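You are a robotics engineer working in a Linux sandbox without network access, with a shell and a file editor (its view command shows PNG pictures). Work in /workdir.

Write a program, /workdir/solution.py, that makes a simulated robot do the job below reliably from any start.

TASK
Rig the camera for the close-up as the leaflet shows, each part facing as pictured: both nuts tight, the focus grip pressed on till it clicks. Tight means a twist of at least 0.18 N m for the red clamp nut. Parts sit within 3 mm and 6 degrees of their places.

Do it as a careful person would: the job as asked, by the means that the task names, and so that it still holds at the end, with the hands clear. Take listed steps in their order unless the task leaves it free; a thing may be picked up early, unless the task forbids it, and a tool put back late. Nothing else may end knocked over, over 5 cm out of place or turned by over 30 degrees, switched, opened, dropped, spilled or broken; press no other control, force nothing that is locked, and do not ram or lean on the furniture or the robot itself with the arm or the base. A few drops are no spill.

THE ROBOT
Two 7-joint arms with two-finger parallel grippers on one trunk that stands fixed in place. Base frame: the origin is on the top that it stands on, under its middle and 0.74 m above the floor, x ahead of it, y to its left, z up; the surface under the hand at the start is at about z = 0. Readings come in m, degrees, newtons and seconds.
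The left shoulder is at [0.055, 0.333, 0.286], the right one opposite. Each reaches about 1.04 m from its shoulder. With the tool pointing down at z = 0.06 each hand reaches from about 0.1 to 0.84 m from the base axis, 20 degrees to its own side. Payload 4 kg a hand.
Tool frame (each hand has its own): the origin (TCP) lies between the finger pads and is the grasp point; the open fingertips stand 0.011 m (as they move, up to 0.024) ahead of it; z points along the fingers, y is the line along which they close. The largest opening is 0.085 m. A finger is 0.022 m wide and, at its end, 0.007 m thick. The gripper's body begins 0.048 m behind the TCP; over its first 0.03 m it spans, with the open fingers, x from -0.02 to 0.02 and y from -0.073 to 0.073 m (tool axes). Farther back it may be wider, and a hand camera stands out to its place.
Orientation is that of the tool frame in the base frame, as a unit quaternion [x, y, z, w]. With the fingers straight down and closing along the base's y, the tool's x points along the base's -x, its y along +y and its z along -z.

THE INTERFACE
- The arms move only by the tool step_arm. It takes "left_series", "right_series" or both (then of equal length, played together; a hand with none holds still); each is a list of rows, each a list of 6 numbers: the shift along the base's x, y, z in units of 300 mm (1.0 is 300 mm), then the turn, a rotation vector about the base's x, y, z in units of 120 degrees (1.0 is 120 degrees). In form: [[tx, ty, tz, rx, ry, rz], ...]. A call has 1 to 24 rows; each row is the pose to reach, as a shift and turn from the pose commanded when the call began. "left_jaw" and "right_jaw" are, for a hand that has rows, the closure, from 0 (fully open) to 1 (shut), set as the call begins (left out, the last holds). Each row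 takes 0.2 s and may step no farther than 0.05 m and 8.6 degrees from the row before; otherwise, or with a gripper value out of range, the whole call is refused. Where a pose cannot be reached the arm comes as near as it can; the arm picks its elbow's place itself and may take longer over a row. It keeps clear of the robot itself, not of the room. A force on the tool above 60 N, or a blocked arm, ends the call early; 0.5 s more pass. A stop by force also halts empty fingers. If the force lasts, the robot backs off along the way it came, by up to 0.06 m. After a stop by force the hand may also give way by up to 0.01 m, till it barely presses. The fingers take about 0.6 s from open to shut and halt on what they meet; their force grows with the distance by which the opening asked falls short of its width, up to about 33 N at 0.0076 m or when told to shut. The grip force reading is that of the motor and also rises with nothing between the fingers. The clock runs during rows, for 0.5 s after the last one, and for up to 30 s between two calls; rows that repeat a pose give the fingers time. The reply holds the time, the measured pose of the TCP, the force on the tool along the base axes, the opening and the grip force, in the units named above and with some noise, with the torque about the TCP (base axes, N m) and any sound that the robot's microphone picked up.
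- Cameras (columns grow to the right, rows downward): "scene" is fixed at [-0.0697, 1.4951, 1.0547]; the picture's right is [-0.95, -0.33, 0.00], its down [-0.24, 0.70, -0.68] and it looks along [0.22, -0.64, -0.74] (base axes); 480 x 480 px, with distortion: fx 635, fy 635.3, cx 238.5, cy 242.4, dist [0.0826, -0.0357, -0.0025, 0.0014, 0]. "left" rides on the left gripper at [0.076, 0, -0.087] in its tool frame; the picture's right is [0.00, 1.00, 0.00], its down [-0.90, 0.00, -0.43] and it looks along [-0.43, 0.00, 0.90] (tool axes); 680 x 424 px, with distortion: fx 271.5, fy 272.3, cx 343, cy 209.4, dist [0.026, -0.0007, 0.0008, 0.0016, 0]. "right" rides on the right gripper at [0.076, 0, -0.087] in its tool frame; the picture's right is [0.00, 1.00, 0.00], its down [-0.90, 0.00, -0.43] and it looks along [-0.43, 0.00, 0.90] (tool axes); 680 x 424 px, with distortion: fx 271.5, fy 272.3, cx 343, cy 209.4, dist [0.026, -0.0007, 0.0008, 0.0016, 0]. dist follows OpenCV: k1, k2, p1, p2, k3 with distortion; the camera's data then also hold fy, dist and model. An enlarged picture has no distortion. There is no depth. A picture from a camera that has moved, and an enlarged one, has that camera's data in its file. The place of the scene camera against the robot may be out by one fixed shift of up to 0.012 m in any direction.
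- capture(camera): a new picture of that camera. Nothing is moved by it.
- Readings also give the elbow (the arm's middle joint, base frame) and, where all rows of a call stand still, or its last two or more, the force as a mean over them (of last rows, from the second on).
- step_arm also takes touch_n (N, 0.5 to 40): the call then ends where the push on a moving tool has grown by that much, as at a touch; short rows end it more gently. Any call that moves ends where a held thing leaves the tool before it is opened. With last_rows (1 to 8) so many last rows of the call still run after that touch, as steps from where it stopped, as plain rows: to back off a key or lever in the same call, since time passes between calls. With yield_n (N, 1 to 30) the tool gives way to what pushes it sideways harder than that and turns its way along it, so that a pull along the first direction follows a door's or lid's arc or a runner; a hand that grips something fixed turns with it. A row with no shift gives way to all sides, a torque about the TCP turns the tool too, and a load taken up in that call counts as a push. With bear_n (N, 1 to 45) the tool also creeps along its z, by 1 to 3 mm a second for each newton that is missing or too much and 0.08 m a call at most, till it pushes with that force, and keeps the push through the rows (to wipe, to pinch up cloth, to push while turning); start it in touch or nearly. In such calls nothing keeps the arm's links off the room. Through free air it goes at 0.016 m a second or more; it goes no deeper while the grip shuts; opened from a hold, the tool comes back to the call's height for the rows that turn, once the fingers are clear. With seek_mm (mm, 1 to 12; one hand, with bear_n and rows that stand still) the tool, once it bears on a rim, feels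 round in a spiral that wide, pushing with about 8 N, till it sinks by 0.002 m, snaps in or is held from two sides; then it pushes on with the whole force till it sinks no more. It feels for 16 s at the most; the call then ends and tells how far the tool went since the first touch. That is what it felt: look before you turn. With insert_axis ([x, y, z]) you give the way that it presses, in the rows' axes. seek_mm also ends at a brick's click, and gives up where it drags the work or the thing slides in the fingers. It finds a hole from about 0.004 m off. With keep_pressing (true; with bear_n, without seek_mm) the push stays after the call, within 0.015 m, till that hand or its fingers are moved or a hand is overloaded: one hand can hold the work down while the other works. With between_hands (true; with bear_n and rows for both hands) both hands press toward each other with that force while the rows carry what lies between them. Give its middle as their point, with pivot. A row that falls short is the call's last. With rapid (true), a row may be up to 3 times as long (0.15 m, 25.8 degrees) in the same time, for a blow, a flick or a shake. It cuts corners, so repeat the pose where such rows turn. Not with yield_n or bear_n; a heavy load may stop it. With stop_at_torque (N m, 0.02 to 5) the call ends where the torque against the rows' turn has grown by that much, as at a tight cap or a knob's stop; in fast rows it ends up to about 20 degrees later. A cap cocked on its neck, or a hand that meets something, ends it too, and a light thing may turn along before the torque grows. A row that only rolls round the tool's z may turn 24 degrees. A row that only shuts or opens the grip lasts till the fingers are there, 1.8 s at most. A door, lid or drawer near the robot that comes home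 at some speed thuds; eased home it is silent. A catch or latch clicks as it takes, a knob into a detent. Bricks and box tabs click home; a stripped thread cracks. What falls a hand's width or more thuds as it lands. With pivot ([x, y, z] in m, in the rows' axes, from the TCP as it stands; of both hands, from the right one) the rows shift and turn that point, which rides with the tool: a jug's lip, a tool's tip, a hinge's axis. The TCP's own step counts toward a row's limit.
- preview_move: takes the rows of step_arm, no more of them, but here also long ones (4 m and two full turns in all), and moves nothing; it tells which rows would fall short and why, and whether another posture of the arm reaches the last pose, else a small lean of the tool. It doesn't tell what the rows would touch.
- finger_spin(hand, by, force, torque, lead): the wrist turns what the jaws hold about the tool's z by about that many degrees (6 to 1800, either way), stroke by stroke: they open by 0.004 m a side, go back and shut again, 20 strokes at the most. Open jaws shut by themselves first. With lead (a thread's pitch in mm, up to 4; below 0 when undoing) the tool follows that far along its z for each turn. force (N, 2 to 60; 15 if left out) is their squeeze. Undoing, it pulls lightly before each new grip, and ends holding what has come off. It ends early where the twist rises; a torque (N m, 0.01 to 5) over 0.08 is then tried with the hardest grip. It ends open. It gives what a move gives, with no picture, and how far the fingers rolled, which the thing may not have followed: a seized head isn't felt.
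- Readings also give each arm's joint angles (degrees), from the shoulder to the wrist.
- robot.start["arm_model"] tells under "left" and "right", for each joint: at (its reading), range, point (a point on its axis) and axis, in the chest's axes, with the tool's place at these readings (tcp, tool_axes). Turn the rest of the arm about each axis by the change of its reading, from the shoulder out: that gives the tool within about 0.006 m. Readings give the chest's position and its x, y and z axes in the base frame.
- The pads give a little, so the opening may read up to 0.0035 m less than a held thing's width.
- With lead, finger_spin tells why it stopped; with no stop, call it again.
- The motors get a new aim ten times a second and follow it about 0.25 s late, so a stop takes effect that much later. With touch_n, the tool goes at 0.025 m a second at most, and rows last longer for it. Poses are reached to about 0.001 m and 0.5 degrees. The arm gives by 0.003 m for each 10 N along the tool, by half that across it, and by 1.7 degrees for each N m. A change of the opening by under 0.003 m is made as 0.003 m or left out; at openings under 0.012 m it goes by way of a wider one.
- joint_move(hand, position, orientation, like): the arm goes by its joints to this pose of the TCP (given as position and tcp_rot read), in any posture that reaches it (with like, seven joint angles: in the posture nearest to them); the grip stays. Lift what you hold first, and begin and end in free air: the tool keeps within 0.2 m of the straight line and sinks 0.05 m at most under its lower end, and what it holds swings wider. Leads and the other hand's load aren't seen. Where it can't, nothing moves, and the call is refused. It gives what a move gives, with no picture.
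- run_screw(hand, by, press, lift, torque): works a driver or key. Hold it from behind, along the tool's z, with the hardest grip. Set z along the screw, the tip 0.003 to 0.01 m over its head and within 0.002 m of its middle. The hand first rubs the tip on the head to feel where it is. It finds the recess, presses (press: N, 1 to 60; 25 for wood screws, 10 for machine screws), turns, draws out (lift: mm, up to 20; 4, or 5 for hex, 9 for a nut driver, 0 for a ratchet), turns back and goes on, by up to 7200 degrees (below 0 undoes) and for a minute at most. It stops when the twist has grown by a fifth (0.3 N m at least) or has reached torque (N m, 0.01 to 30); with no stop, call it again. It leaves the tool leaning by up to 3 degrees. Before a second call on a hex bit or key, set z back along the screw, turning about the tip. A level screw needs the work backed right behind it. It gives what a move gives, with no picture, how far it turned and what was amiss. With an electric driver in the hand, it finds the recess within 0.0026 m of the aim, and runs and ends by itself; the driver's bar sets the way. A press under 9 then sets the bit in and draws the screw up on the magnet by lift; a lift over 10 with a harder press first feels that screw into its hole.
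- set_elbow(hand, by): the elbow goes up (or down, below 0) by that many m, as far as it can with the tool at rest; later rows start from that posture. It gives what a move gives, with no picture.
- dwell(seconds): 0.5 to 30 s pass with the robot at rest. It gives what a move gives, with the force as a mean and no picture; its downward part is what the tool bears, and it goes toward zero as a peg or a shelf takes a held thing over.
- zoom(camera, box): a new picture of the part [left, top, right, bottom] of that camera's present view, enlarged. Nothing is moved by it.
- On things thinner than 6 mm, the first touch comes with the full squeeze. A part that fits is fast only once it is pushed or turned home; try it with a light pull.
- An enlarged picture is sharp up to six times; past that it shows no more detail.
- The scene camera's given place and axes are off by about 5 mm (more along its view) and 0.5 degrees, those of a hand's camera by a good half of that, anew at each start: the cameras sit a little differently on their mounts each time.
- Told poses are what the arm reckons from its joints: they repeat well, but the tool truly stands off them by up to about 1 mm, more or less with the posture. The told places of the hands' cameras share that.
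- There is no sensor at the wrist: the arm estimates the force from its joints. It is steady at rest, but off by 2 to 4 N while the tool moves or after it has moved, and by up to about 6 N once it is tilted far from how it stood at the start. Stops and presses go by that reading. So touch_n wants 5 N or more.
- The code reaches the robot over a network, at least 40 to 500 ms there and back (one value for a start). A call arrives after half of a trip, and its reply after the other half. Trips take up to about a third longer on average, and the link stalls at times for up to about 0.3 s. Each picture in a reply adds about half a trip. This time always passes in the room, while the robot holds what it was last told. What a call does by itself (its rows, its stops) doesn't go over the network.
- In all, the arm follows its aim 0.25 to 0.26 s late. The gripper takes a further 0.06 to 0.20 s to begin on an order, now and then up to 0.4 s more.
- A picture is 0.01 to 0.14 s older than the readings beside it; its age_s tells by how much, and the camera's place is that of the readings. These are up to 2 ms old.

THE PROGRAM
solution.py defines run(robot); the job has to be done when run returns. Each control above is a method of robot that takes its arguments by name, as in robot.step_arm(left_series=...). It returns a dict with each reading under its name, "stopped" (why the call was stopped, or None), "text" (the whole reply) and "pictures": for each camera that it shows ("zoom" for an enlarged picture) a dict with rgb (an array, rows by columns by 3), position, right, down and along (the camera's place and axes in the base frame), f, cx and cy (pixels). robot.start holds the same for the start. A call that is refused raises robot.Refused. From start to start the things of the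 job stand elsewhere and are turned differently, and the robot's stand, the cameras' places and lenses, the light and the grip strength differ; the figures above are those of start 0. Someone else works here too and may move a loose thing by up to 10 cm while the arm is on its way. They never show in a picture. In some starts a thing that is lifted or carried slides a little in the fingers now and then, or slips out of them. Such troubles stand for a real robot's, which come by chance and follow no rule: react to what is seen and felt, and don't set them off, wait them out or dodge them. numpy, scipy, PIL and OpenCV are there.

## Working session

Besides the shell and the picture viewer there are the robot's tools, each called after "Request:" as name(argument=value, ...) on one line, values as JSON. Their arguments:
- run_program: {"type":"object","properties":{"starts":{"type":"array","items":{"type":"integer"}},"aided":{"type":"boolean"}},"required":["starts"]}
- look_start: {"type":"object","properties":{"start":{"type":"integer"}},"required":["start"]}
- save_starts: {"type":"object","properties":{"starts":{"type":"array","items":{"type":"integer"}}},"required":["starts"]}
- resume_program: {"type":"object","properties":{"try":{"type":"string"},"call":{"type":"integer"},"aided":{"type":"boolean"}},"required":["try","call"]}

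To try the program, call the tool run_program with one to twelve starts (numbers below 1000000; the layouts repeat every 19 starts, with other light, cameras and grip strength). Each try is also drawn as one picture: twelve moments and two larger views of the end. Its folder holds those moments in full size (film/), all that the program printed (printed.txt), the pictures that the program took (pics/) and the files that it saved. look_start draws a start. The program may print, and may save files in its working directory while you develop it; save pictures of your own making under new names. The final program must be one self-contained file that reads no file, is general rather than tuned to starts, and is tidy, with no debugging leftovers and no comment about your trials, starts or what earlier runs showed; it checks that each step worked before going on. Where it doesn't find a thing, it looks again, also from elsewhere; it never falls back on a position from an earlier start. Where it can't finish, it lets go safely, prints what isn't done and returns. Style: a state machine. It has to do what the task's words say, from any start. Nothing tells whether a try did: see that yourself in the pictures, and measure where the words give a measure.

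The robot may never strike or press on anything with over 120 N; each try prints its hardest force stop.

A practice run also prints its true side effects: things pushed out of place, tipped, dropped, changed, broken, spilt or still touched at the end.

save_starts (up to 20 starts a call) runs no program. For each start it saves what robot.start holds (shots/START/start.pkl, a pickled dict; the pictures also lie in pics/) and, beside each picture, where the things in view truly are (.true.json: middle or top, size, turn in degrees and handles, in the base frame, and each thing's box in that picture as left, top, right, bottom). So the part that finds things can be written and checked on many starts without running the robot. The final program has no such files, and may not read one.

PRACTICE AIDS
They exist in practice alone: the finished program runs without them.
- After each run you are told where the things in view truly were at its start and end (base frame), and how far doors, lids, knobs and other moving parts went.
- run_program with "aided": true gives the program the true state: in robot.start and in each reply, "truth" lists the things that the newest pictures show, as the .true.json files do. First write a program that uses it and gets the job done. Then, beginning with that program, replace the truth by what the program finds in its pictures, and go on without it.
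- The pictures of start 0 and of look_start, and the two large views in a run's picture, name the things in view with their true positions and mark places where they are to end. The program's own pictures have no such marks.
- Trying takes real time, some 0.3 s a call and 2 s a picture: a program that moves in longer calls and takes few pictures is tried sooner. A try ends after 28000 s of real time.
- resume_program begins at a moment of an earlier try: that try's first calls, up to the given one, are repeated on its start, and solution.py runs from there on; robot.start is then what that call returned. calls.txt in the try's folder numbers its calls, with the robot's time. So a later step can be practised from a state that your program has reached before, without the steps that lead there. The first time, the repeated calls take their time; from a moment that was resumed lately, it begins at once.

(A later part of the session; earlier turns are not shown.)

```bash
cd /workdir; sed -n 420,480p w/src/80_job.py; cat w/src/70_pilot.py
```

```text
                    return self.examine
        return self.choose

    # Setbacks and the end

    def recover(self):
        """Gets the hand clear after a setback, and takes up the work again."""
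        arm = self.arm
        arm.forget_aim()
        if not self.bench.stands:
            return self.survey
        if self.held is not None and self.is_gripped():
            self.lift(self.mouth() + 0.02)
            if self.setbacks[self.step] % 2 == 0:
                self.rule_out(self.origins[self.part])
                self.move = self.way_back()
            return self.carry
        if self.held is not None:
            back = (self.origins[self.part] - arm.tool)[:3, 3] * [1, 1, 0]
            self.lose(arm.tool[:3, 3] + unit(back) * min(np.linalg.norm(back), 0.08), True)
        self.back_off()
        return self.choose

    def back_off(self):
        """Opens the fingers a little and draws the hand back from whatever it is near."""
        arm = self.arm
        if not self.planner.is_free(arm, arm.tool, arm.width, self.obstacles(), 0.014):
            arm.set_width(min(arm.width + 0.012, FULL_OPENING))
            self.line(raised(arm.aim, 0.06, -arm.tool[:3, 2]), 0.015)

    def set_down(self):
        """Leaves the held part where it was taken from or, failing that, on what lies under it."""
        arm = self.arm
        with suppress(Setback):
            self.travel(raised(self.origins[self.part], 0.03) @ inverse(self.held))
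        arm.play(between(arm.aim, raised(arm.aim, -arm.aim[2, 3]), 0.004), touch_n=TOUCH)
        self.part.put(arm.tool @ self.held)
        self.held = None

    def finish(self):
        """Leaves the hands empty and clear, and tells what is not done."""
        undone = [LEAFLET[step][0] for step in range(len(LEAFLET)) if step not in self.fitted]
        print('not fitted: ' + ', '.join(undone) if undone else 'the camera is rigged')
        with suppress(Setback):
            self.arm.forget_aim()
            if self.held is not None and self.is_gripped():
                self.set_down()
            self.held = None
            self.back_off()
            self.park()
        return None


def run(robot):
    Job(robot).run()


# ---------------------------------------------------------------- moving and measuring

SURVEY_HEIGHT = 0.36
FIRST_STOPS = ((0.3, 60, 0), (0.55, 35, 12), (0.3, 10, 0), (0.55, -2, 12), (0.3, -35, 0))
MORE_STOPS = ((0.56, -35, 15), (0.68, -55, 25), (0.45, -68, 0), (0.53, 70, 12), (0.3, 100, 0))
TOUCH = 7.0

# How freely a fit may move a thing that is expected to be so.
ASSEMBLED = slack(1.5, 1.5, 0.5, 0.15, 0.15, 0.6)
MEASURED = slack(0.3, 0.3, 0.1, 0.2, 0.2, 0.4)
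SEATED = slack(0.8, 0.8, 3, 1.5, 1.5, 1.5)
TIPPING = slack(0.3, 0.3, 2, 3, 3, 0.4)
GRIPPED = slack(2, 0.5, 0.4, 0.3, 0.7, 0.5)
CARRIED = slack(0.3, 0.3, 0.8, 0.3, 1.2, 0.4)

# How a part may slide between the pads: down and aside (mm), round (degrees), the fit's freedom, and the doubt of it.
SLIDES = ([(down, 0, 0, slack(0.3, 0.3, 2, 0.3, 1, 0.4), 1.07) for down in (2.5, 5, 7.5, 10, 13, -3)]
          + [(0, aside, 0, slack(3, 0.3, 1, 0.3, 1, 0.4), 1.14) for aside in (-6, -3, 3, 6)]
          + [(down, 0, angle, slack(0.3, 0.3, 2, 0.3, 5, 0.4), 1.14) for down in (0, 4) for angle in (-12, -7, -3, 3, 7, 12)])


class Pilot:
    """Moves one arm at a time while the other rests, and measures things with its camera."""

    def __init__(self, robot):
        self.link = Link(robot)
        self.arms = [Arm(self.link, side) for side in ('left', 'right')]
        self.bench = Bench([arm.shoulder for arm in self.arms])
        self.planner = Planner(self.bench, self.arms)
        self.part, self.held = None, None

    def load(self):
        """The held part's shape and its pose in the tool's frame, or None."""
        return None if self.held is None else (self.part.shape, self.held)

    def obstacles(self, *without):
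        return self.bench.solids(*without, *([] if self.held is None else [self.part]))

    def follow(self, poses, width=None, **options):
        stopped = self.arm.play(poses, width, **options)
        if stopped:
            raise Setback(f'the {self.arm.side} arm stopped: {stopped}')

    def line(self, goal, pace=0.03, width=None, **options):
        """A straight move; pace is the length of a row."""
        self.follow(between(self.arm.aim, goal, pace), width, **options)

    def travel(self, goal, opening=FULL_OPENING):
        """Goes to the goal by a free way, with the part that the hand holds or else at this opening."""
        opening = opening if self.held is None else None
        poses = self.planner.route(self.arm, self.arm.aim, goal, opening or self.arm.width, self.obstacles(), self.load())
        if not poses:
            raise Setback('there is no free way')
        self.follow(poses, opening)
        self.arm.raise_elbow()

    def rest_pose(self, arm):
        """Folded and high: the left arm turned aside, the right one no farther than the kit needs."""
        if arm.side == 'left':
            return arm.at_polar(0.3, 100, SURVEY_HEIGHT, 280)
        aside = self.bench.sled.frame[1, 3] - 0.62 - arm.shoulder[1]
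        bearing = math.degrees(math.asin(np.clip(aside / 0.27, -0.87, 0.77)))
        return arm.at_polar(0.27, bearing, SURVEY_HEIGHT, bearing + 180)

    def park(self):
        self.travel(self.planner.rests[self.arm])

    def use(self, arm):
        if arm is not self.arm:
            self.park()
            self.arm = arm
        if arm.is_twisted():
            self.park()
            arm.untwist()

    def fold(self):
        """Raises both hands and draws the right one in, before anything is known of the table."""
        for self.arm in self.arms[::-1]:
            place = self.arm.polar(self.arm.tool)
            place[2] = SURVEY_HEIGHT
            self.line(self.arm.at_polar(*place), 0.04, FULL_OPENING)
            if self.arm.side == 'right':
                self.line(self.arm.at_polar(0.27, *place[1:]), 0.04)
            self.planner.rests[self.arm] = self.arm.tool

    def make_room(self):
        """Turns the right arm out of the kit's part of the table."""
        left, right = self.arms
        self.arm = right
        self.follow(right.swing(right.tool, self.rest_pose(right)))
        right.raise_elbow()
        self.arm = left
        self.planner.rests = {arm: self.rest_pose(arm) for arm in self.arms}

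    def look(self, points=None, margin=0.012):
        view = self.arm.look(points, margin)
        view.blockers += self.bench.robot
        return view

    def look_at(self, thing, margin=0.012):
        return self.look(apply(thing.frame, thing.shape.corners), margin)

    def near_pads(self, frame):
        """The part's corners at this pose, as far as they lie near the pads."""
        return np.clip(apply(frame, self.part.shape.corners), *(self.arm.tool[:3, 3] + side for side in both(0.09)))

    def hide_load(self, view):
        """The view with the held part counted among what blocks it."""
        if self.held is None:
            return view
        blockers = view.blockers + [(self.part.shape, view.tool @ self.held)]
        return View(view.rgb, view.frame, view.f, *view.centre, blockers, view.tool)

    def look_across(self, thing, tool, margin):
        """A picture of the thing with the hand turned a quarter from this pose, as a list of one or none."""
        roll = (self.arm.posture(tool) or [np.zeros(7)])[0][6] * self.arm.sign
        side = self.planner.vantage(self.arm, thing.centre, 0.11, yaw_and_lean(tool)[0] + math.copysign(90, roll),
                                    self.obstacles())
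        if side is None:
            return []
        self.travel(side)
        return [self.look_at(thing, margin)]

    def tour(self, stops, turned=0):
        """Whole pictures from high stops (radius, bearing, lean) of the left arm that lie over the kit."""
        self.use(self.arms[0])
        views = []
        for radius, bearing, lean in stops:
            tool = self.arm.at_polar(radius, bearing, SURVEY_HEIGHT + 0.01, bearing + 180 + turned, 0, lean)
            over_kit = all(-0.4 < tool[1, 3] - sled.frame[1, 3] < 0.5 for sled in self.bench.all_of('sled'))
            if over_kit and self.planner.reaches(self.arm, tool):
                self.travel(tool)
                views.append(self.look())
        return views

    def circle(self, target, distance, turns, points=None):
        """Pictures of a place with the hand turned by each of the angles from its middle roll."""
        bearing, views = self.arm.polar(shift(target))[1], []
        for angle in turns:
            tool = self.planner.vantage(self.arm, target, distance, bearing + 180 + angle, self.obstacles(), self.load())
            if tool is not None:
                self.travel(tool)
                views.append(self.hide_load(self.look(points)))
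        return views

    def calibrate_on(self, thing, earlier=()):
        """Finds how the camera sits on the hand, from pictures all round a thing."""
        height = self.bench.top_of(thing) - thing.centre[2]
        points = thing.centre + np.clip(apply(thing.frame, thing.shape.corners) - thing.centre, -0.08, 0.08)
        views = self.circle(thing.centre, height + 0.06, (-135, -45, 45, 135), points)
        views += self.circle(thing.centre, height + 0.17, (90, -90), points)
        if len(views) >= 3:
            frame, self.arm.correction = calibrate(
                self.bench.pieces(thing), thing.frame, views + list(earlier), self.arm.correction, 8 * MM,
                self.obstacles(*self.bench.family(thing)))
            thing.put(frame, thing.host)
            self.arm.calibrated = thing is self.bench.sled

    def refit(self, thing, views, reach, freedom, *without):
        """Fits a thing with all that is mounted on it; gives its pose and the share of its edges that were found."""
        members = [member for member in self.bench.family(thing) if member not in without]
        pieces = [(member.shape, inverse(thing.frame) @ member.frame) for member in members]
        others = self.obstacles(*members)
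        frame = fit(pieces, thing.frame, views, reach, freedom, others)
        found = edges_of(pieces, frame, views, MM, others)
        return frame, np.concatenate([edges.matched for edges in found]).mean() if found else 0.0

    def measure_sled(self, views, reach, *without):
        """Follows the sled where it has shifted a little; tells whether it was made out."""
        sled = self.bench.sled
        frame, share = self.refit(sled, views, reach, ASSEMBLED, *without)
        note('sled', share, difference(sled.frame, frame) * 1e3)
        if share > 0.4:
            sled.put(frame)
        return share > 0.4

    def find_sled(self):
        """Looks for the sled round the place where it last stood."""
        sled = self.bench.sled
        before, middle = sled.frame, sled.frame[:2, 3]
        views = self.circle(sled.centre, self.bench.top_of(sled) + 0.15, (-80, 0, 80))
        guesses = Sweep(views, middle - 0.14, middle + 0.14, 0.17).search(sled.shape, np.eye(4), 360, 3)
        matches = []
        for guess in [before] + [frame for _, frame in guesses]:
            sled.put(guess)
            matches.append(self.refit(sled, views, 8 * MM, ON_TABLE))
        frame, share = max(matches, key=lambda match: match[1])
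        note('find sled', share, difference(before, frame) * 1e3)
        sled.put(frame if share > 0.35 else before)
        if share <= 0.35:
            raise Setback('the sled is not in sight')

    def fit_load(self, view, held, reach, freedom):
        """Fits the held part, which turns about the pads; its pose is given and returned in the tool's frame."""
        pads = pose(z=fingertip(self.arm.width) - 8 * MM)
        pieces = [(self.part.shape, inverse(pads) @ held)]
        frame = fit(pieces, view.tool @ pads, [view], reach, freedom, self.obstacles(self.part), view.tool[:3, :3])
        return inverse(view.tool) @ frame @ inverse(pads) @ held

    def judge_load(self, view, held):
        return judge(self.part.shape, view.tool @ held, [view], self.obstacles(self.part))

    def rate_load(self, view, held):
        """How well a picture bears out a pose in the hand, with weight on the edges that a slide would move."""
        edges = find_edges(view, self.part.shape, view.tool @ held, MM, self.obstacles(self.part))
        if edges is None:
            return 0.0
        telling, verdict = np.abs(edges.normals @ view.tool[:3, 1]) < 0.7, self.judge_load(view, held)
        return (verdict.edges + edges.matched[telling].sum() / (telling.sum() + 1)) * (0.3 + 0.7 * verdict.colours)

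    def track_load(self, view):
        """The held part's pose in the tool's frame, where it may have slid; of a rod no end is in view."""
        best = self.fit_load(view, self.held, 1.5 * MM, CARRIED)
        rating, pads = self.rate_load(view, best), UP * (fingertip(self.arm.width) - 8 * MM)
        for down, aside, angle, freedom, doubt in SLIDES if self.part.kind != 'rod' else ():
            slide = shift((-view.tool[2, :3] * [down, 0, down] + [aside, 0, 0]) * MM)
            held = self.fit_load(view, swivelled(slide @ self.held, pads, (0, 1, 0), angle), 2.5 * MM, freedom)
            rival = self.rate_load(view, held) / doubt
            if rival > rating:
                best, rating = held, rival
        note('load', self.judge_load(view, best), rating, (best[:3, 3] - self.held[:3, 3]) * 1e3, np.degrees(difference(self.held, best)[3:]))
        return best

    def is_tipped(self, bar, view):
        """Whether the bar has been pushed askew on its seat."""
        before, level = bar.frame, self.refit(bar, [view], 1.5 * MM, MEASURED)[1]
        fits = []
        for angle in (0, -4, 4, -8, 8):
            bar.put(before @ turn((1, 0, 0), angle), bar.host)
            fits.append(self.refit(bar, [view], 2.5 * MM, TIPPING))
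        bar.put(before, bar.host)
        frame, share = max(fits, key=lambda pair: pair[1])
        note('bar', level, share, apart(before, frame))
        return apart(before, frame)[1] > 2.2 and share > level + 0.1

    def appraise(self, part, goal, views):
        """The verdict on a part that was left at its goal, and its pose: on its seat, or perched on the guides."""
        shape, others, guide = part.shape, self.obstacles(part), KINDS[part.kind].guide * MM
        starts = [raised(goal, guide * share) for share in (0.25, 0.5, 1)]
        for axis, sign in product((1,) if part.kind in ('rod', 'lens') else (0, 1), (-1, 1)):
            angle = min(math.degrees(guide / 1.5 / (shape.high - shape.low)[1 - axis]), 12)
            starts.append(raised(goal, min(guide / 3, 8 * MM)) @ turn(np.eye(3)[axis], sign * angle))
        frames = [fit(alone(shape), goal, views, 3 * MM, SEATED, others)]
        frames += [fit(alone(shape), start, views, 5 * MM, ASKEW, others) for start in starts]
        seated, *rivals = [(judge(shape, frame, views, others), frame) for frame in frames]
        rival = max(rivals, key=lambda match: match[0].score)
        note('appraise', seated[0], (inverse(goal) @ seated[1])[:3, 3] * 1e3, rival[0], (inverse(goal) @ rival[1])[:3, 3] * 1e3, apart(goal, rival[1])[1])
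        return rival if rival[0].edges > seated[0].edges + 0.1 and rival[0].score > seated[0].score else seated
```

```bash
cd /workdir; cat w/src/60_planner.py
```

```text
# ---------------------------------------------------------------- planning

PITCHES = (0, 12, -12, 24, -24, 36, -36, 48, -48, 60)
CARRY_HEIGHT, BACK_OFF = 0.085, 0.08
STAGING = 3.0
PAD_POINTS = np.array(list(product(range(-10, 11, 5), [0], range(-13, 0, 3)))) * MM
# Openings to try: the margin on each side of the part (mm), the room that the hand needs (mm), and the cost.
PICK_MARGINS = ((9, 1.6, 0.0), (6, 1.6, 0.25), (4, 1.6, 0.5), (2.5, 1.0, 3.0))
RELEASE_MARGINS = ((4, 1.0, 0.0), (2.5, 1.0, 0.25))


@dataclass(frozen=True, eq=False)
class Grasp:
    """The tool's pose in a part's frame, and the part's width between the pads."""
    tool: np.ndarray
    width: float
    cost: float
    for_fitting: bool


@dataclass
class Access:
    """How the open hand gets to a grasp or away from it: its opening and the direction that leads away."""
    opening: float
    way: np.ndarray
    straight: float
    cost: float


@dataclass
class Move:
    """One pick and place; the seat is in the host's frame, or on the table if there is no host."""
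    arm: Arm
    part: Thing
    grasp: Grasp
    entry: Access
    host: Thing
    seat: np.ndarray
    exit: Access
    cost: float

    @property
    def goal(self):
        return self.host.frame @ self.seat if self.host else self.seat


@lru_cache(maxsize=None)
def upright_grasps(kind):
    """Grasps of a part that stands upright; a leaning hand keeps its fingertips at the hold's height."""
    traits, grasps = KINDS[kind], []
    for hold, yaw, pitch in product(traits.holds, range(0, 360, 180 if traits.period else 30), PITCHES):
        tip = fingertip(hold.width * MM)
        tool = tool_pose((0, 0, 0), hold.across + yaw, (0, pitch))
        lowest = apply(tool, [(x, 0, tip) for x in both(0.011)])[:, 2].min()
        contact = apply(tool, (-pitch / 48 * 6 * MM, 0, tip - 7 * MM))
        tool[:3, 3] = np.array([*hold.spot, hold.height]) * MM - (*contact[:2], lowest)
        grasps.append(Grasp(tool, hold.width * MM, hold.cost, abs(pitch) <= traits.pitch))
    return grasps


@lru_cache(maxsize=None)
def rolling_grasps(kind):
    """Grasps from all round a part, with fingertips that stay off the table on whichever face it lies."""
    traits, shape, grasps = KINDS[kind], SHAPES[kind], []
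    for clasp in traits.clasps:
        tip, hand = fingertip(clasp.width * MM), gripper_shape(round(clasp.width) + 3)
        closing = (pose(yaw=90), np.eye(4), turn((1, 0, 0), 90))[clasp.axis]
        for yaw, pitch in product((0,) if traits.period or clasp.axis == 2 else range(0, 180, 30), range(-165, 181, 15)):
            tool = pose(*np.array(clasp.middle) * MM, yaw) @ closing @ tool_pose((0, 0, 0), 0, (0, pitch)) @ pose(z=7 * MM - tip)
            while hand.distance(apply(inverse(tool), coarse_skin(shape))).min() < 0:
                tool = tool @ pose(z=-2 * MM)
            corners, way = apply(tool, [(x, 0, tip) for x in both(0.011)]), tool[:3, 2]
            tool[:3, 3] += (way < -0.1) * np.maximum(shape.low + 1.6 * MM - corners.min(0), 0)
            tool[:3, 3] -= (way > 0.1) * np.maximum(corners.max(0) - shape.high + 1.6 * MM, 0)
            pads = [apply(tool, PAD_POINTS + (0, y, tip)) for y in both(clasp.width / 2 * MM)]
            if min((shape.distance(pad) < 1.2 * MM).sum() for pad in pads) >= (1 if kind in CARDS else 7):
                fits = kind in CARDS and clasp is traits.clasps[0] and abs(pitch) <= 45
                grasps += [Grasp(tool @ pose(yaw=flip), clasp.width * MM, 0.5, fits) for flip in (0, 180)]
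    return grasps


@lru_cache(maxsize=None)
def coarse_skin(shape):
    return shape.skin(0.012)


def lean_cost(tool):
    """What it costs to lean the hand so; infinite where it cannot lean that far."""
    lean = 180 - tilt_of(tool)
    return (lean / 26) ** 2 if lean < 62 and abs(tool[2, 1]) < 0.45 else math.inf


class Planner:
    """Finds grasps, viewpoints and ways that the arms can take without touching anything."""

    def __init__(self, bench, arms):
        self.bench, self.arms = bench, arms
        self.rests = {arm: arm.tool for arm in arms}
        self.failed = []

    def grasps(self, kind):
        return upright_grasps(kind) + (rolling_grasps(kind) if kind in self.bench.fallen else [])

    def reaches(self, arm, tool):
        """Whether the arm can take the pose, clear of the resting arm and of what is tall."""
        links = arm.links(tool)
        if links is None:
            return False
        other = next(other for other in self.arms if other is not arm)
        resting = other.links(self.rests[other])
        if resting is not None and np.linalg.norm(links[:, None] - resting, axis=2).min() < 0.16:
            return False
        return nearest_gap(links[6:-5], self.bench.robot[:1] + self.bench.stands, 0.07) >= 0.07

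    def gap(self, tool, width, solids, limit, spacing=3.5 * MM):
        """The hand's room among the solids, up to a limit; the robot's own body counts as wider."""
        pads, rest = (apply(tool, points) for points in hand_skin(round(width / MM), spacing))
        if pads[:, 2].min() < 0.8 * MM or rest[:, 2].min() < 6 * MM:
            return -1.0
        return min(nearest_gap(pads, solids, limit), nearest_gap(rest, solids, limit + 3 * MM) - 2 * MM,
                   nearest_gap(rest, self.bench.robot, limit + 11 * MM) - 10 * MM)

    def access(self, arm, shape, frame, grasp, solids, margins, straight):
        """The best way to take a part at this pose, or to leave it there; it moves straight up for a stretch."""
        tool, load = frame @ grasp.tool, (shape, inverse(grasp.tool))

        def clear(poses, width, obstacles, need=MM):
            return all(self.reaches(arm, at) and self.gap(at, width, obstacles, need) >= need for at in poses)

        top = raised(tool, straight)
        if lean_cost(tool) == math.inf or not clear((tool, raised(tool, straight / 2), top), grasp.width, solids):
            return None
        ways = [way for way in (-tool[:3, 2], UP)[:2 if lean_cost(tool) > 0.02 else 1]
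                if all(self.is_free(arm, raised(top, distance, way), grasp.width, solids, MM, load)
                       for distance in (0.02, 0.045, BACK_OFF))]
        roll = max(abs(arm.posture(tool)[0][6]) - 150, 0) / 20
        for margin, need, cost in margins:
            opening = min(max(grasp.width + 2 * margin * MM, 0.0125), FULL_OPENING)
            for way in ways:
                poses = [raised(tool, distance, way) for distance in (0, 0.01, 0.025, 0.05, BACK_OFF)]
                if clear(poses, opening, solids + [(shape, frame)], need * MM):
                    tightness = 2 - self.gap(tool, opening, solids, 2 * need * MM) / (need * MM)
                    pads = apply(tool, hand_skin(round(opening / MM), 0.01)[0])
                    cluttered = self.bench.clutter.query(pads)[0].min() < 7 * MM
                    return Access(opening, way, straight, cost + lean_cost(tool) / 2 + 0.8 * tightness + 2 * cluttered + roll)
        return None

    def entry(self, arm, part, frame, grasp):
        if any(tried is grasp and by is arm and apart(at, frame)[0] < 0.01 for by, tried, at in self.failed):
            return None
        straight = KINDS[part.kind].guide * MM + 5 * MM if part.host else 0.022 if part.kind in CARDS else 0.012
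        return self.access(arm, part.shape, frame, grasp, self.bench.solids(part), PICK_MARGINS, straight)

    def fittings(self, part, host, seat, keep=None):
        """The ways to put a part on its seat, cheapest first, each as a move without an entry."""
        traits, solids, moves = KINDS[part.kind], self.bench.solids(part), []
        for arm in self.arms:
            for grasp in self.grasps(part.kind):
                if not grasp.for_fitting or keep and (arm, grasp) != keep:
                    continue
                for yaw in range(0, 360, traits.period or 30):
                    goal = raised(host.frame @ seat @ pose(yaw=yaw), traits.drop * MM)
                    access = self.access(arm, part.shape, goal, grasp, solids, RELEASE_MARGINS, (traits.guide + 15) * MM)
                    if access:
                        flipped = part.kind in CARDS and apart(part.frame, goal)[1] > 120
                        cost = grasp.cost + access.cost + 1.5 * flipped + 0.8 * (arm.side == 'right')
                        cost += abs(arm.posture(goal @ grasp.tool)[0][6]) / 90 * (part.kind == 'nut')
                        moves.append(Move(arm, part, grasp, None, host, seat @ pose(yaw=yaw), access, cost))
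        return sorted(moves, key=lambda move: move.cost)

    def cheapest(self, fittings, frame, limit=math.inf):
        """The cheapest of the fittings that can start with the part at this pose."""
        best, entries = None, {}
        for move in fittings:
            if move.cost >= limit:
                break
            if (move.arm, move.grasp) not in entries:
                entries[move.arm, move.grasp] = self.entry(move.arm, move.part, frame, move.grasp)
            entry = entries[move.arm, move.grasp]
            if entry and move.cost + entry.cost < limit:
                whole = replace(move, entry=entry, cost=move.cost + entry.cost)
                if self.can_carry(whole, frame):
                    best, limit = whole, whole.cost
        return best

    def staging(self, part, spin, cost_from, limit=math.inf):
        """A move that lays the part on bare table, turned by `spin`; cost_from(pose, limit) prices going on from there."""
        shape, solids, picks = part.shape, self.bench.solids(part), []
        resting = max(twins(part.kind, lying(part.kind, spin)), key=lambda twin: twin[2, :3] @ part.frame[2, :3])
        for arm, grasp in product(self.arms, self.grasps(part.kind)):
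            entry = lean_cost(resting @ grasp.tool) < math.inf and self.entry(arm, part, part.frame, grasp)
            if entry:
                picks.append((STAGING + grasp.cost / 2 + entry.cost + 0.4 * (arm.side == 'right'), arm, grasp, entry))
        picks = sorted(picks, key=lambda pick: pick[0] + lean_cost(resting @ pick[2].tool) / 2)[:6]
        floor = min((pick[0] + lean_cost(resting @ pick[2].tool) / 2 for pick in picks), default=math.inf)
        best, (spots, taken) = None, self.bench.free_spots(part)
        for spot, yaw in product(spots, range(0, 360, 45)):
            seat = pose(*spot, 0, yaw) @ resting
            if floor < limit and taken.query(apply(seat, coarse_skin(shape))[:, :2])[0].min() > 0.016:
                later = cost_from(seat, limit - floor)
                for cost, arm, grasp, entry in picks:
                    access = cost + later < limit and self.access(arm, shape, seat, grasp, solids, PICK_MARGINS, 0.012)
                    if access and cost + later + access.cost < limit:
                        move = Move(arm, part, grasp, entry, None, seat, access, cost + later + access.cost)
                        if self.can_carry(move, part.frame):
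                            best, limit = move, move.cost - 0.3
        return best

    def plan(self, part, host, seat):
        """The next move that brings the part toward its seat, or None."""
        def cost_from(frame, limit):
            move = self.cheapest(fittings, frame, limit)
            return move.cost if move else math.inf

        def cost_of_rolling(frame, _):
            rolls = [grasp for grasp in rolling_grasps(part.kind) if lean_cost(grasp.tool) < math.inf]
            entries = (self.entry(arm, part, frame, grasp) for arm, grasp in product(self.arms, rolls))
            return min((entry.cost for entry in entries if entry), default=math.inf)

        kind, fittings = part.kind, self.fittings(part, host, seat)
        direct = self.cheapest(fittings, part.frame)
        fallen = kind in self.bench.fallen and tilt_of(part.frame) > 30
        if not fittings or kind in CARDS and (direct or not fallen) or direct and direct.cost < fittings[0].cost + STAGING:
            return direct
        move = self.staging(part, ON_FRONT if kind in CARDS else STANDING, cost_from, direct.cost if direct else math.inf)
        if move or direct or not fallen:
            return move or direct
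        moves = [(move.cost + 4 * (spin not in SIDES), move) for spin in KINDS[kind].falls
                 for move in [self.staging(part, spin, cost_of_rolling)] if move]
        return min(moves, key=lambda pair: pair[0])[1] if moves else None

    def clearing(self, part, host, seat):
        """A move that takes a loose neighbour out of the way to the part or to its seat, or None."""
        places = np.array([part.centre, (host.frame @ seat)[:3, 3]])

        def nearness(point):
            return np.linalg.norm(places - point, axis=1).min()

        def cost_from(frame, _):
            return 0.0 if nearness(frame[:3, 3]) > 0.17 else math.inf

        loose = [thing for thing in self.bench.things
                 if thing is not part and not thing.host and KINDS[thing.kind].holds and thing.kind not in CARDS]
        for other in sorted(loose, key=lambda thing: nearness(thing.centre))[:4]:
            self.bench.things.remove(other)
            helps = self.plan(part, host, seat)
            self.bench.things.append(other)
            move = helps and self.staging(other, STANDING, cost_from)
            if move:
                return move
        return None

    def is_free(self, arm, tool, width, solids, room, load=None):
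        """Whether the hand, with its (shape, pose in the tool's frame) load, has this much room."""
        if not self.reaches(arm, tool) or self.gap(tool, width, solids, room, 0.01) < room:
            return False
        return not load or nearest_gap(apply(tool @ load[1], coarse_skin(load[0])), solids, room) >= room

    def can_carry(self, move, frame):
        """Whether there is a free way for a move's part from this pose to its goal."""
        grasp, part = move.grasp, move.part
        start = raised(raised(frame @ grasp.tool, move.entry.straight), BACK_OFF / 2, move.entry.way)
        goal = raised(move.goal @ grasp.tool, move.exit.straight + 0.01)
        return bool(self.route(move.arm, start, goal, grasp.width, self.bench.solids(part), (part.shape, inverse(grasp.tool))))

    def route(self, arm, start, goal, width, solids, load=None):
        """Poses that lead up, round the shoulder and down to the goal, or None."""
        def free(poses, room):
            return all(self.is_free(arm, at, width, solids, room, load) for at in poses)

        def tops(end, height, shifts):
            """The poses that can be reached in a straight line from an end, higher and farther in or out."""
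            hanging = end[2, 3] - apply(end @ load[1], load[0].corners)[:, 2].min() if load else 0.025
            radius, bearing, z, yaw, *lean = arm.polar(end)
            options = (arm.at_polar(radius + out, bearing, max(z, height + hanging), yaw, *(lean if abs(out) < 0.1 else ()))
                       for out in shifts)
            return [top for top in options if free(between(end, top, 0.025), MM)]

        if apart(start, goal)[0] < 0.06 and apart(start, goal)[1] < 30 and free(between(start, goal, 0.01), 2 * MM):
            return between(start, goal, 0.03)
        for shifts in ((0,), (0, -0.06, 0.06, -0.15, 0.15)):
            for height in CARRY_HEIGHT + np.array([0, 0.03, 0.06, 0.09, 0.13, 0.17, 0.22]):
                for ends in product(tops(start, height, shifts), tops(goal, height, shifts)):
                    for bulge in (0, 0.07, -0.07, 0.14, -0.14):
                        fine = arm.swing(*ends, bulge, 0.5)
                        if all(arm.posture(at) for at in fine) and free(fine[1:-2], 0.012) and free(fine[:1] + fine[-2:], 3 * MM):
                            poses = between(start, ends[0], 0.04) + arm.swing(*ends, bulge) + between(ends[1], goal, 0.04)
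                            return [at for at, last in zip(poses, [start] + poses) if not np.allclose(at, last)] or [goal]
        return None

    def vantage(self, arm, target, distance, yaw, solids, load=None):
        """A free pose from which the camera sees the target, as near as can be to the wish."""
        wishes = [(farther / 0.04 + abs(aside) / 25 + math.hypot(*tilt) / 14, farther, aside, tilt)
                  for farther in (0, 0.04, 0.09) for aside in range(-40, 41, 20)
                  for tilt in ((0, 0), (0, 15), (0, -15), (18, 0), (-18, 0), (0, 30), (0, -30), (33, 0), (-33, 0))]
        for _, farther, aside, tilt in sorted(wishes, key=lambda wish: wish[0]):
            tool = tool_pose(target, yaw + aside, tilt) @ pose(z=-distance - farther)
            if self.is_free(arm, tool, FULL_OPENING, solids, 0.014, load):
                return tool
        return None
```

```bash
cd /workdir; cat w/src/40_bench.py
```

```text
# ---------------------------------------------------------------- what stands on the table

@dataclass(eq=False)
class Thing:
    """A recognised thing; `local` is its pose in its host's frame, or in the base frame if it has no host."""
    kind: str
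    local: np.ndarray
    host: 'Thing' = None

    @property
    def shape(self):
        return SHAPES[self.kind]

    @property
    def frame(self):
        return self.host.frame @ self.local if self.host else self.local

    @property
    def centre(self):
        return apply(self.frame, self.shape.middle)

    def put(self, frame, host=None):
        self.host, self.local = host, inverse(host.frame) @ frame if host else frame


def nearest_gap(points, solids, limit):
    """The least distance of the points from the (shape, pose) pairs, up to a limit."""
    low, high = points.min(0), points.max(0)
    for shape, frame in solids:
        corners = apply(frame, shape.corners)
        if (corners.min(0) - limit < high).all() and (corners.max(0) + limit > low).all():
            local = (points - frame[:3, 3]) @ frame[:3, :3]
            local = local[((local > shape.low - max(limit, 0)) & (local < shape.high + max(limit, 0))).all(1)]
            if len(local):
                limit = min(limit, shape.distance(local).min())
    return limit


def table_slack(kind):
    """The lens may lie in its cradle, and a rod in its rack or beside it."""
    return ON_TABLE + slack(0, 0, {'lens': 3, 'rod': 1}.get(kind, 0), 0, 0, 0)


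def likeliest(matches):
    """Of the (verdict, pose) pairs that score about best, the one with the most evidence; earlier ones win ties."""
    top = max((verdict.score for verdict, _ in matches), default=0.0)
    best = Verdict(evidence=-math.inf), None
    for verdict, frame in matches:
        if verdict.score >= 0.8 * top and verdict.evidence > best[0].evidence + 0.02 * abs(verdict.evidence):
            best = verdict, frame
    return best


class Bench:
    """The recognised things, the fixed obstacles and a map of where the table is bare."""

    def __init__(self, shoulders):
        self.things = []
        self.robot = [(SHAPES['trunk'], np.eye(4))] + [(SHAPES['column'], pose(*at[:2])) for at in shoulders]
        self.stands = []
        self.cells, self.bare = np.zeros((0, 3)), np.zeros(0, bool)
        self.clutter = None
        self.rejected = []
        self.fallen = set()

    def all_of(self, kind):
        return [thing for thing in self.things if thing.kind == kind]

    @property
    def sled(self):
        return self.all_of('sled')[0]

    def family(self, thing):
        """The thing and all that is mounted on it."""
        return [thing] + [member for child in self.things if child.host is thing for member in self.family(child)]

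    def top_of(self, thing, *without):
        return max(apply(member.frame, member.shape.corners)[:, 2].max()
                   for member in self.family(thing) if member not in without)

    def pieces(self, thing):
        return [(member.shape, inverse(thing.frame) @ member.frame) for member in self.family(thing)]

    def solids(self, *without):
        return [(thing.shape, thing.frame) for thing in self.things if thing not in without] + self.robot + self.stands

    def missing(self, kind):
        return max(sum(step[0] == kind for step in LEAFLET), 1) - len(self.all_of(kind))

    def lacks_parts(self):
        return any(self.missing(kind) for kind, _, _ in LEAFLET)

    def is_possible(self, kind, frame, others):
        """Whether a thing at this pose would lie outside all others, and is no look-alike seen through before."""
        shape = SHAPES[kind]
        core = apply(frame, (shape.probe[::4] + shape.middle) / 2)
        inside = sum(other.distance(apply(inverse(at), core)) < 0 for other, at in others)
        doubts = sum(name == kind and apart(frame, at)[0] < 0.015 for name, at in self.rejected)
        return np.mean(inside > 0) <= 0.12 and doubts < 2

    def restings(self, kind):
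        """How a kind may be lying: as it was laid ready, or on any of its faces once one has fallen."""
        traits, poses = KINDS[kind], []
        if kind in self.fallen:
            poses = [lying(kind, spin) for spin in traits.falls]
            poses += [lying(kind, STANDING)] if kind == 'rod' else []
        return [pose(z=traits.rest * MM)] + poses

    def matches(self, kind, frame, views, reach, others):
        """Fits a kind near a pose: a rod also slid along, others turned end for end."""
        shape, starts = SHAPES[kind], [frame]
        if kind == 'rod':
            starts += [frame @ pose(x * MM) for x in (-9, 9, -18, 18, -27, 27, -36, 36)]
        elif KINDS[kind].holds and (KINDS[kind].period == 360 or tilt_of(frame) > 30):
            starts.append(swivelled(frame, apply(frame, shape.middle), UP, 180))
        frames = [fit(alone(shape), start, views, reach, table_slack(kind), others) for start in starts]
        return [(judge(shape, at, views, others), at) for at in frames]

    def guesses(self, kind, sweep, restings, others, count):
        """The likeliest rough poses of a kind in a sweep, for the ways of lying that are given."""
        found = []
        for resting in restings:
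            period = KINDS[kind].period if tilt_of(resting) < 1 or tilt_of(resting) > 179 else 360
            found += sweep.search(SHAPES[kind], resting, period or 1, 14 if len(restings) == 1 else 3)
        poses = [at for _, at in sorted(found, key=lambda match: -match[0])[:300]]
        return list(islice((at for at in poses if self.is_possible(kind, at, others)), count))

    def locate(self, kind, sweep, known=None):
        """The verdict on the likeliest level pose of a kind in a sweep, and that pose; `known` is to be found again."""
        others, restings = self.solids(known), self.restings(kind)
        found = self.matches(kind, known.frame, sweep.views, 8 * MM, others) if known else []
        for resting in restings:
            for guess in self.guesses(kind, sweep, [resting], others, 2 if known or len(restings) > 1 else 4):
                found += [match for match in self.matches(kind, guess, sweep.views, 5 * MM, others)
                          if self.is_possible(kind, match[1], others)]
        return likeliest(found)

    def locate_askew(self, kind, sweep, best, known=None):
        """The (verdict, pose) pair so far, or a clearly better one in which the part leans or lies on something."""
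        shape, others = SHAPES[kind], self.solids(known)
        floors = np.arange(0, self.top_of(self.sled), STOREY)
        if known:
            floors = [max(apply(known.frame, shape.vertices)[:, 2].min() - STOREY / 2, 0)]
        for floor in floors:
            starts = self.guesses(kind, sweep, [raised(at, floor) for at in leanings(kind)], others, 12)
            frames = [fit(alone(shape), start, sweep.views, 8 * MM, ASKEW, others)
                      for start in starts + [best[1]] if start is not None]
            rival = likeliest([(judge(shape, at, sweep.views, others), at) for at in frames])
            if rival[0].edges > best[0].edges + 0.07 and rival[0].score > best[0].score:
                best = rival
            if best[0].edges > 0.6 and best[0].score > KINDS[kind].proof:
                break
        return best

    def recognise(self, kind, sweep, strictness=1.0, askew=False):
        """Adds as many things of a kind as are missing and can be made out in the sweep."""
        while self.missing(kind) > 0:
            verdict, frame = self.locate(kind, sweep)
            if askew:
                verdict, frame = self.locate_askew(kind, sweep, (verdict, frame))
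            if verdict.score < KINDS[kind].proof * strictness or askew and verdict.edges < 0.5:
                return
            self.things.append(Thing(kind, frame))

    def refresh(self, views, place, knocked):
        """Forgets the loose parts near a place that are no longer there, and looks there for all that is missing."""
        for part in [thing for thing in self.things if not thing.host and KINDS[thing.kind].holds]:
            if np.abs(part.centre - place)[:2].max() < 0.18:
                others = self.solids(part)
                frame = fit(alone(part.shape), part.frame, views, 4 * MM, table_slack(part.kind), others)
                verdict = judge(part.shape, frame, views, others)
                if verdict.extent > 1 and verdict.score < 0.6 * KINDS[part.kind].proof:
                    self.things.remove(part)
                    self.fallen |= {part.kind} if knocked else set()
        sweep = Sweep(views, place - 0.18, place + 0.18, 0.16)
        for kind in KINDS:
            self.recognise(kind, sweep, askew=kind in self.fallen)

    def recognise_all(self, views, strictness=1.0):
        """Looks for everything that is missing in the kit's part of the table, large things first."""
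        y = self.sled.frame[1, 3]
        sweep = Sweep(views, (-0.04, y - 0.46), (0.7, y + 0.42), 0.16)
        for kind in KINDS:
            if self.missing(kind) > 0 and kind in CARDS and self.all_of('card rack'):
                middle = self.all_of('card rack')[0].frame[:2, 3]
                self.recognise(kind, Sweep(views, middle - 0.08, middle + 0.08), strictness)
            if self.missing(kind) > 0:
                self.recognise(kind, sweep, strictness)
            if kind == 'rod rack' and not self.stands:
                self.place_leaflets(views)
        return sweep

    def place_leaflets(self, views):
        """The leaflet leans behind the racks; the place to its right belongs to another job's leaflet."""
        guesses = [pose(*(rack.frame[:2, 3] + offset)) for kind, offset in
                   (('card rack', (0.035, 0.26)), ('rod rack', (0.045, 0))) for rack in self.all_of(kind)]
        guesses.append(pose(*(self.sled.frame[:2, 3] + (0.15, 0))))
        freedom = ON_TABLE * [1, 1, 1, 1, 1, 0.05]
        frames = [fit(alone(SHAPES['leaflet']), guess, views, 0.012, freedom, self.solids()) for guess in guesses]
        frame = max(frames, key=lambda at: judge(SHAPES['leaflet'], at, views, self.solids()).edges)
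        self.stands = [(SHAPES['leaflet stand'], frame @ pose(y=y)) for y in (0, -0.68)]

    def map_table(self, sweep):
        """Marks where the table is bare but for the parts, and where something low stands that is no part of the kit."""
        shares = []
        for layer in (0, 3):
            plain_sum, total = 0, 0
            for image, weight, view in sweep.flattened(layer):
                colours = cv2.blur(image / view.grey, (3, 3))
                value, spread = colours.max(2), np.ptp(colours, axis=2)
                plain_sum += weight * ((spread < 0.11 * value) & (value > 0.55) & (value < 1.42))
                total += weight
            shares.append((plain_sum / (total + 1e-6), total))
        step = (slice(sweep.pad, -sweep.pad, 3),) * 2
        self.cells = np.dstack([sweep.grid[step], np.full(sweep.grid[step].shape[:2], 0.01)]).reshape(-1, 3)
        self.bare = ((shares[0][0] > 0.5) & (shares[0][1] > 0.3))[step].ravel()
        foreign = ((shares[1][0] < 0.12) & (shares[1][1] > 0.6))[step].ravel()
        for shape, frame in self.solids():
            foreign &= shape.distance(apply(inverse(frame), self.cells)) > 0.016
        for thing in self.things:
            if KINDS[thing.kind].holds:
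                self.bare |= thing.shape.distance(apply(inverse(thing.frame), self.cells)) < 0.02
        self.clutter = cKDTree(np.vstack([self.cells[foreign], -UP]))

    def free_spots(self, part):
        """The roomiest places on bare table near the sled, and a search tree of the places that are taken."""
        taken = ~self.bare | (np.abs(self.cells[:, 1] - self.sled.centre[1]) > 0.39)
        for shape, frame in self.solids(part):
            taken |= shape.distance(apply(inverse(frame), self.cells)) < 0.004
        tree = cKDTree(self.cells[taken, :2])
        room = tree.query(self.cells[:, :2])[0] * (self.cells[:, 0] > 0.05) * (self.cells[:, 0] < 0.5)
        spots = []
        while room.max() > 0.025 and len(spots) < 16:
            spots.append(self.cells[room.argmax(), :2])
            room[np.linalg.norm(self.cells[:, :2] - spots[-1], axis=1) < 0.06] = 0
        return spots, tree
```

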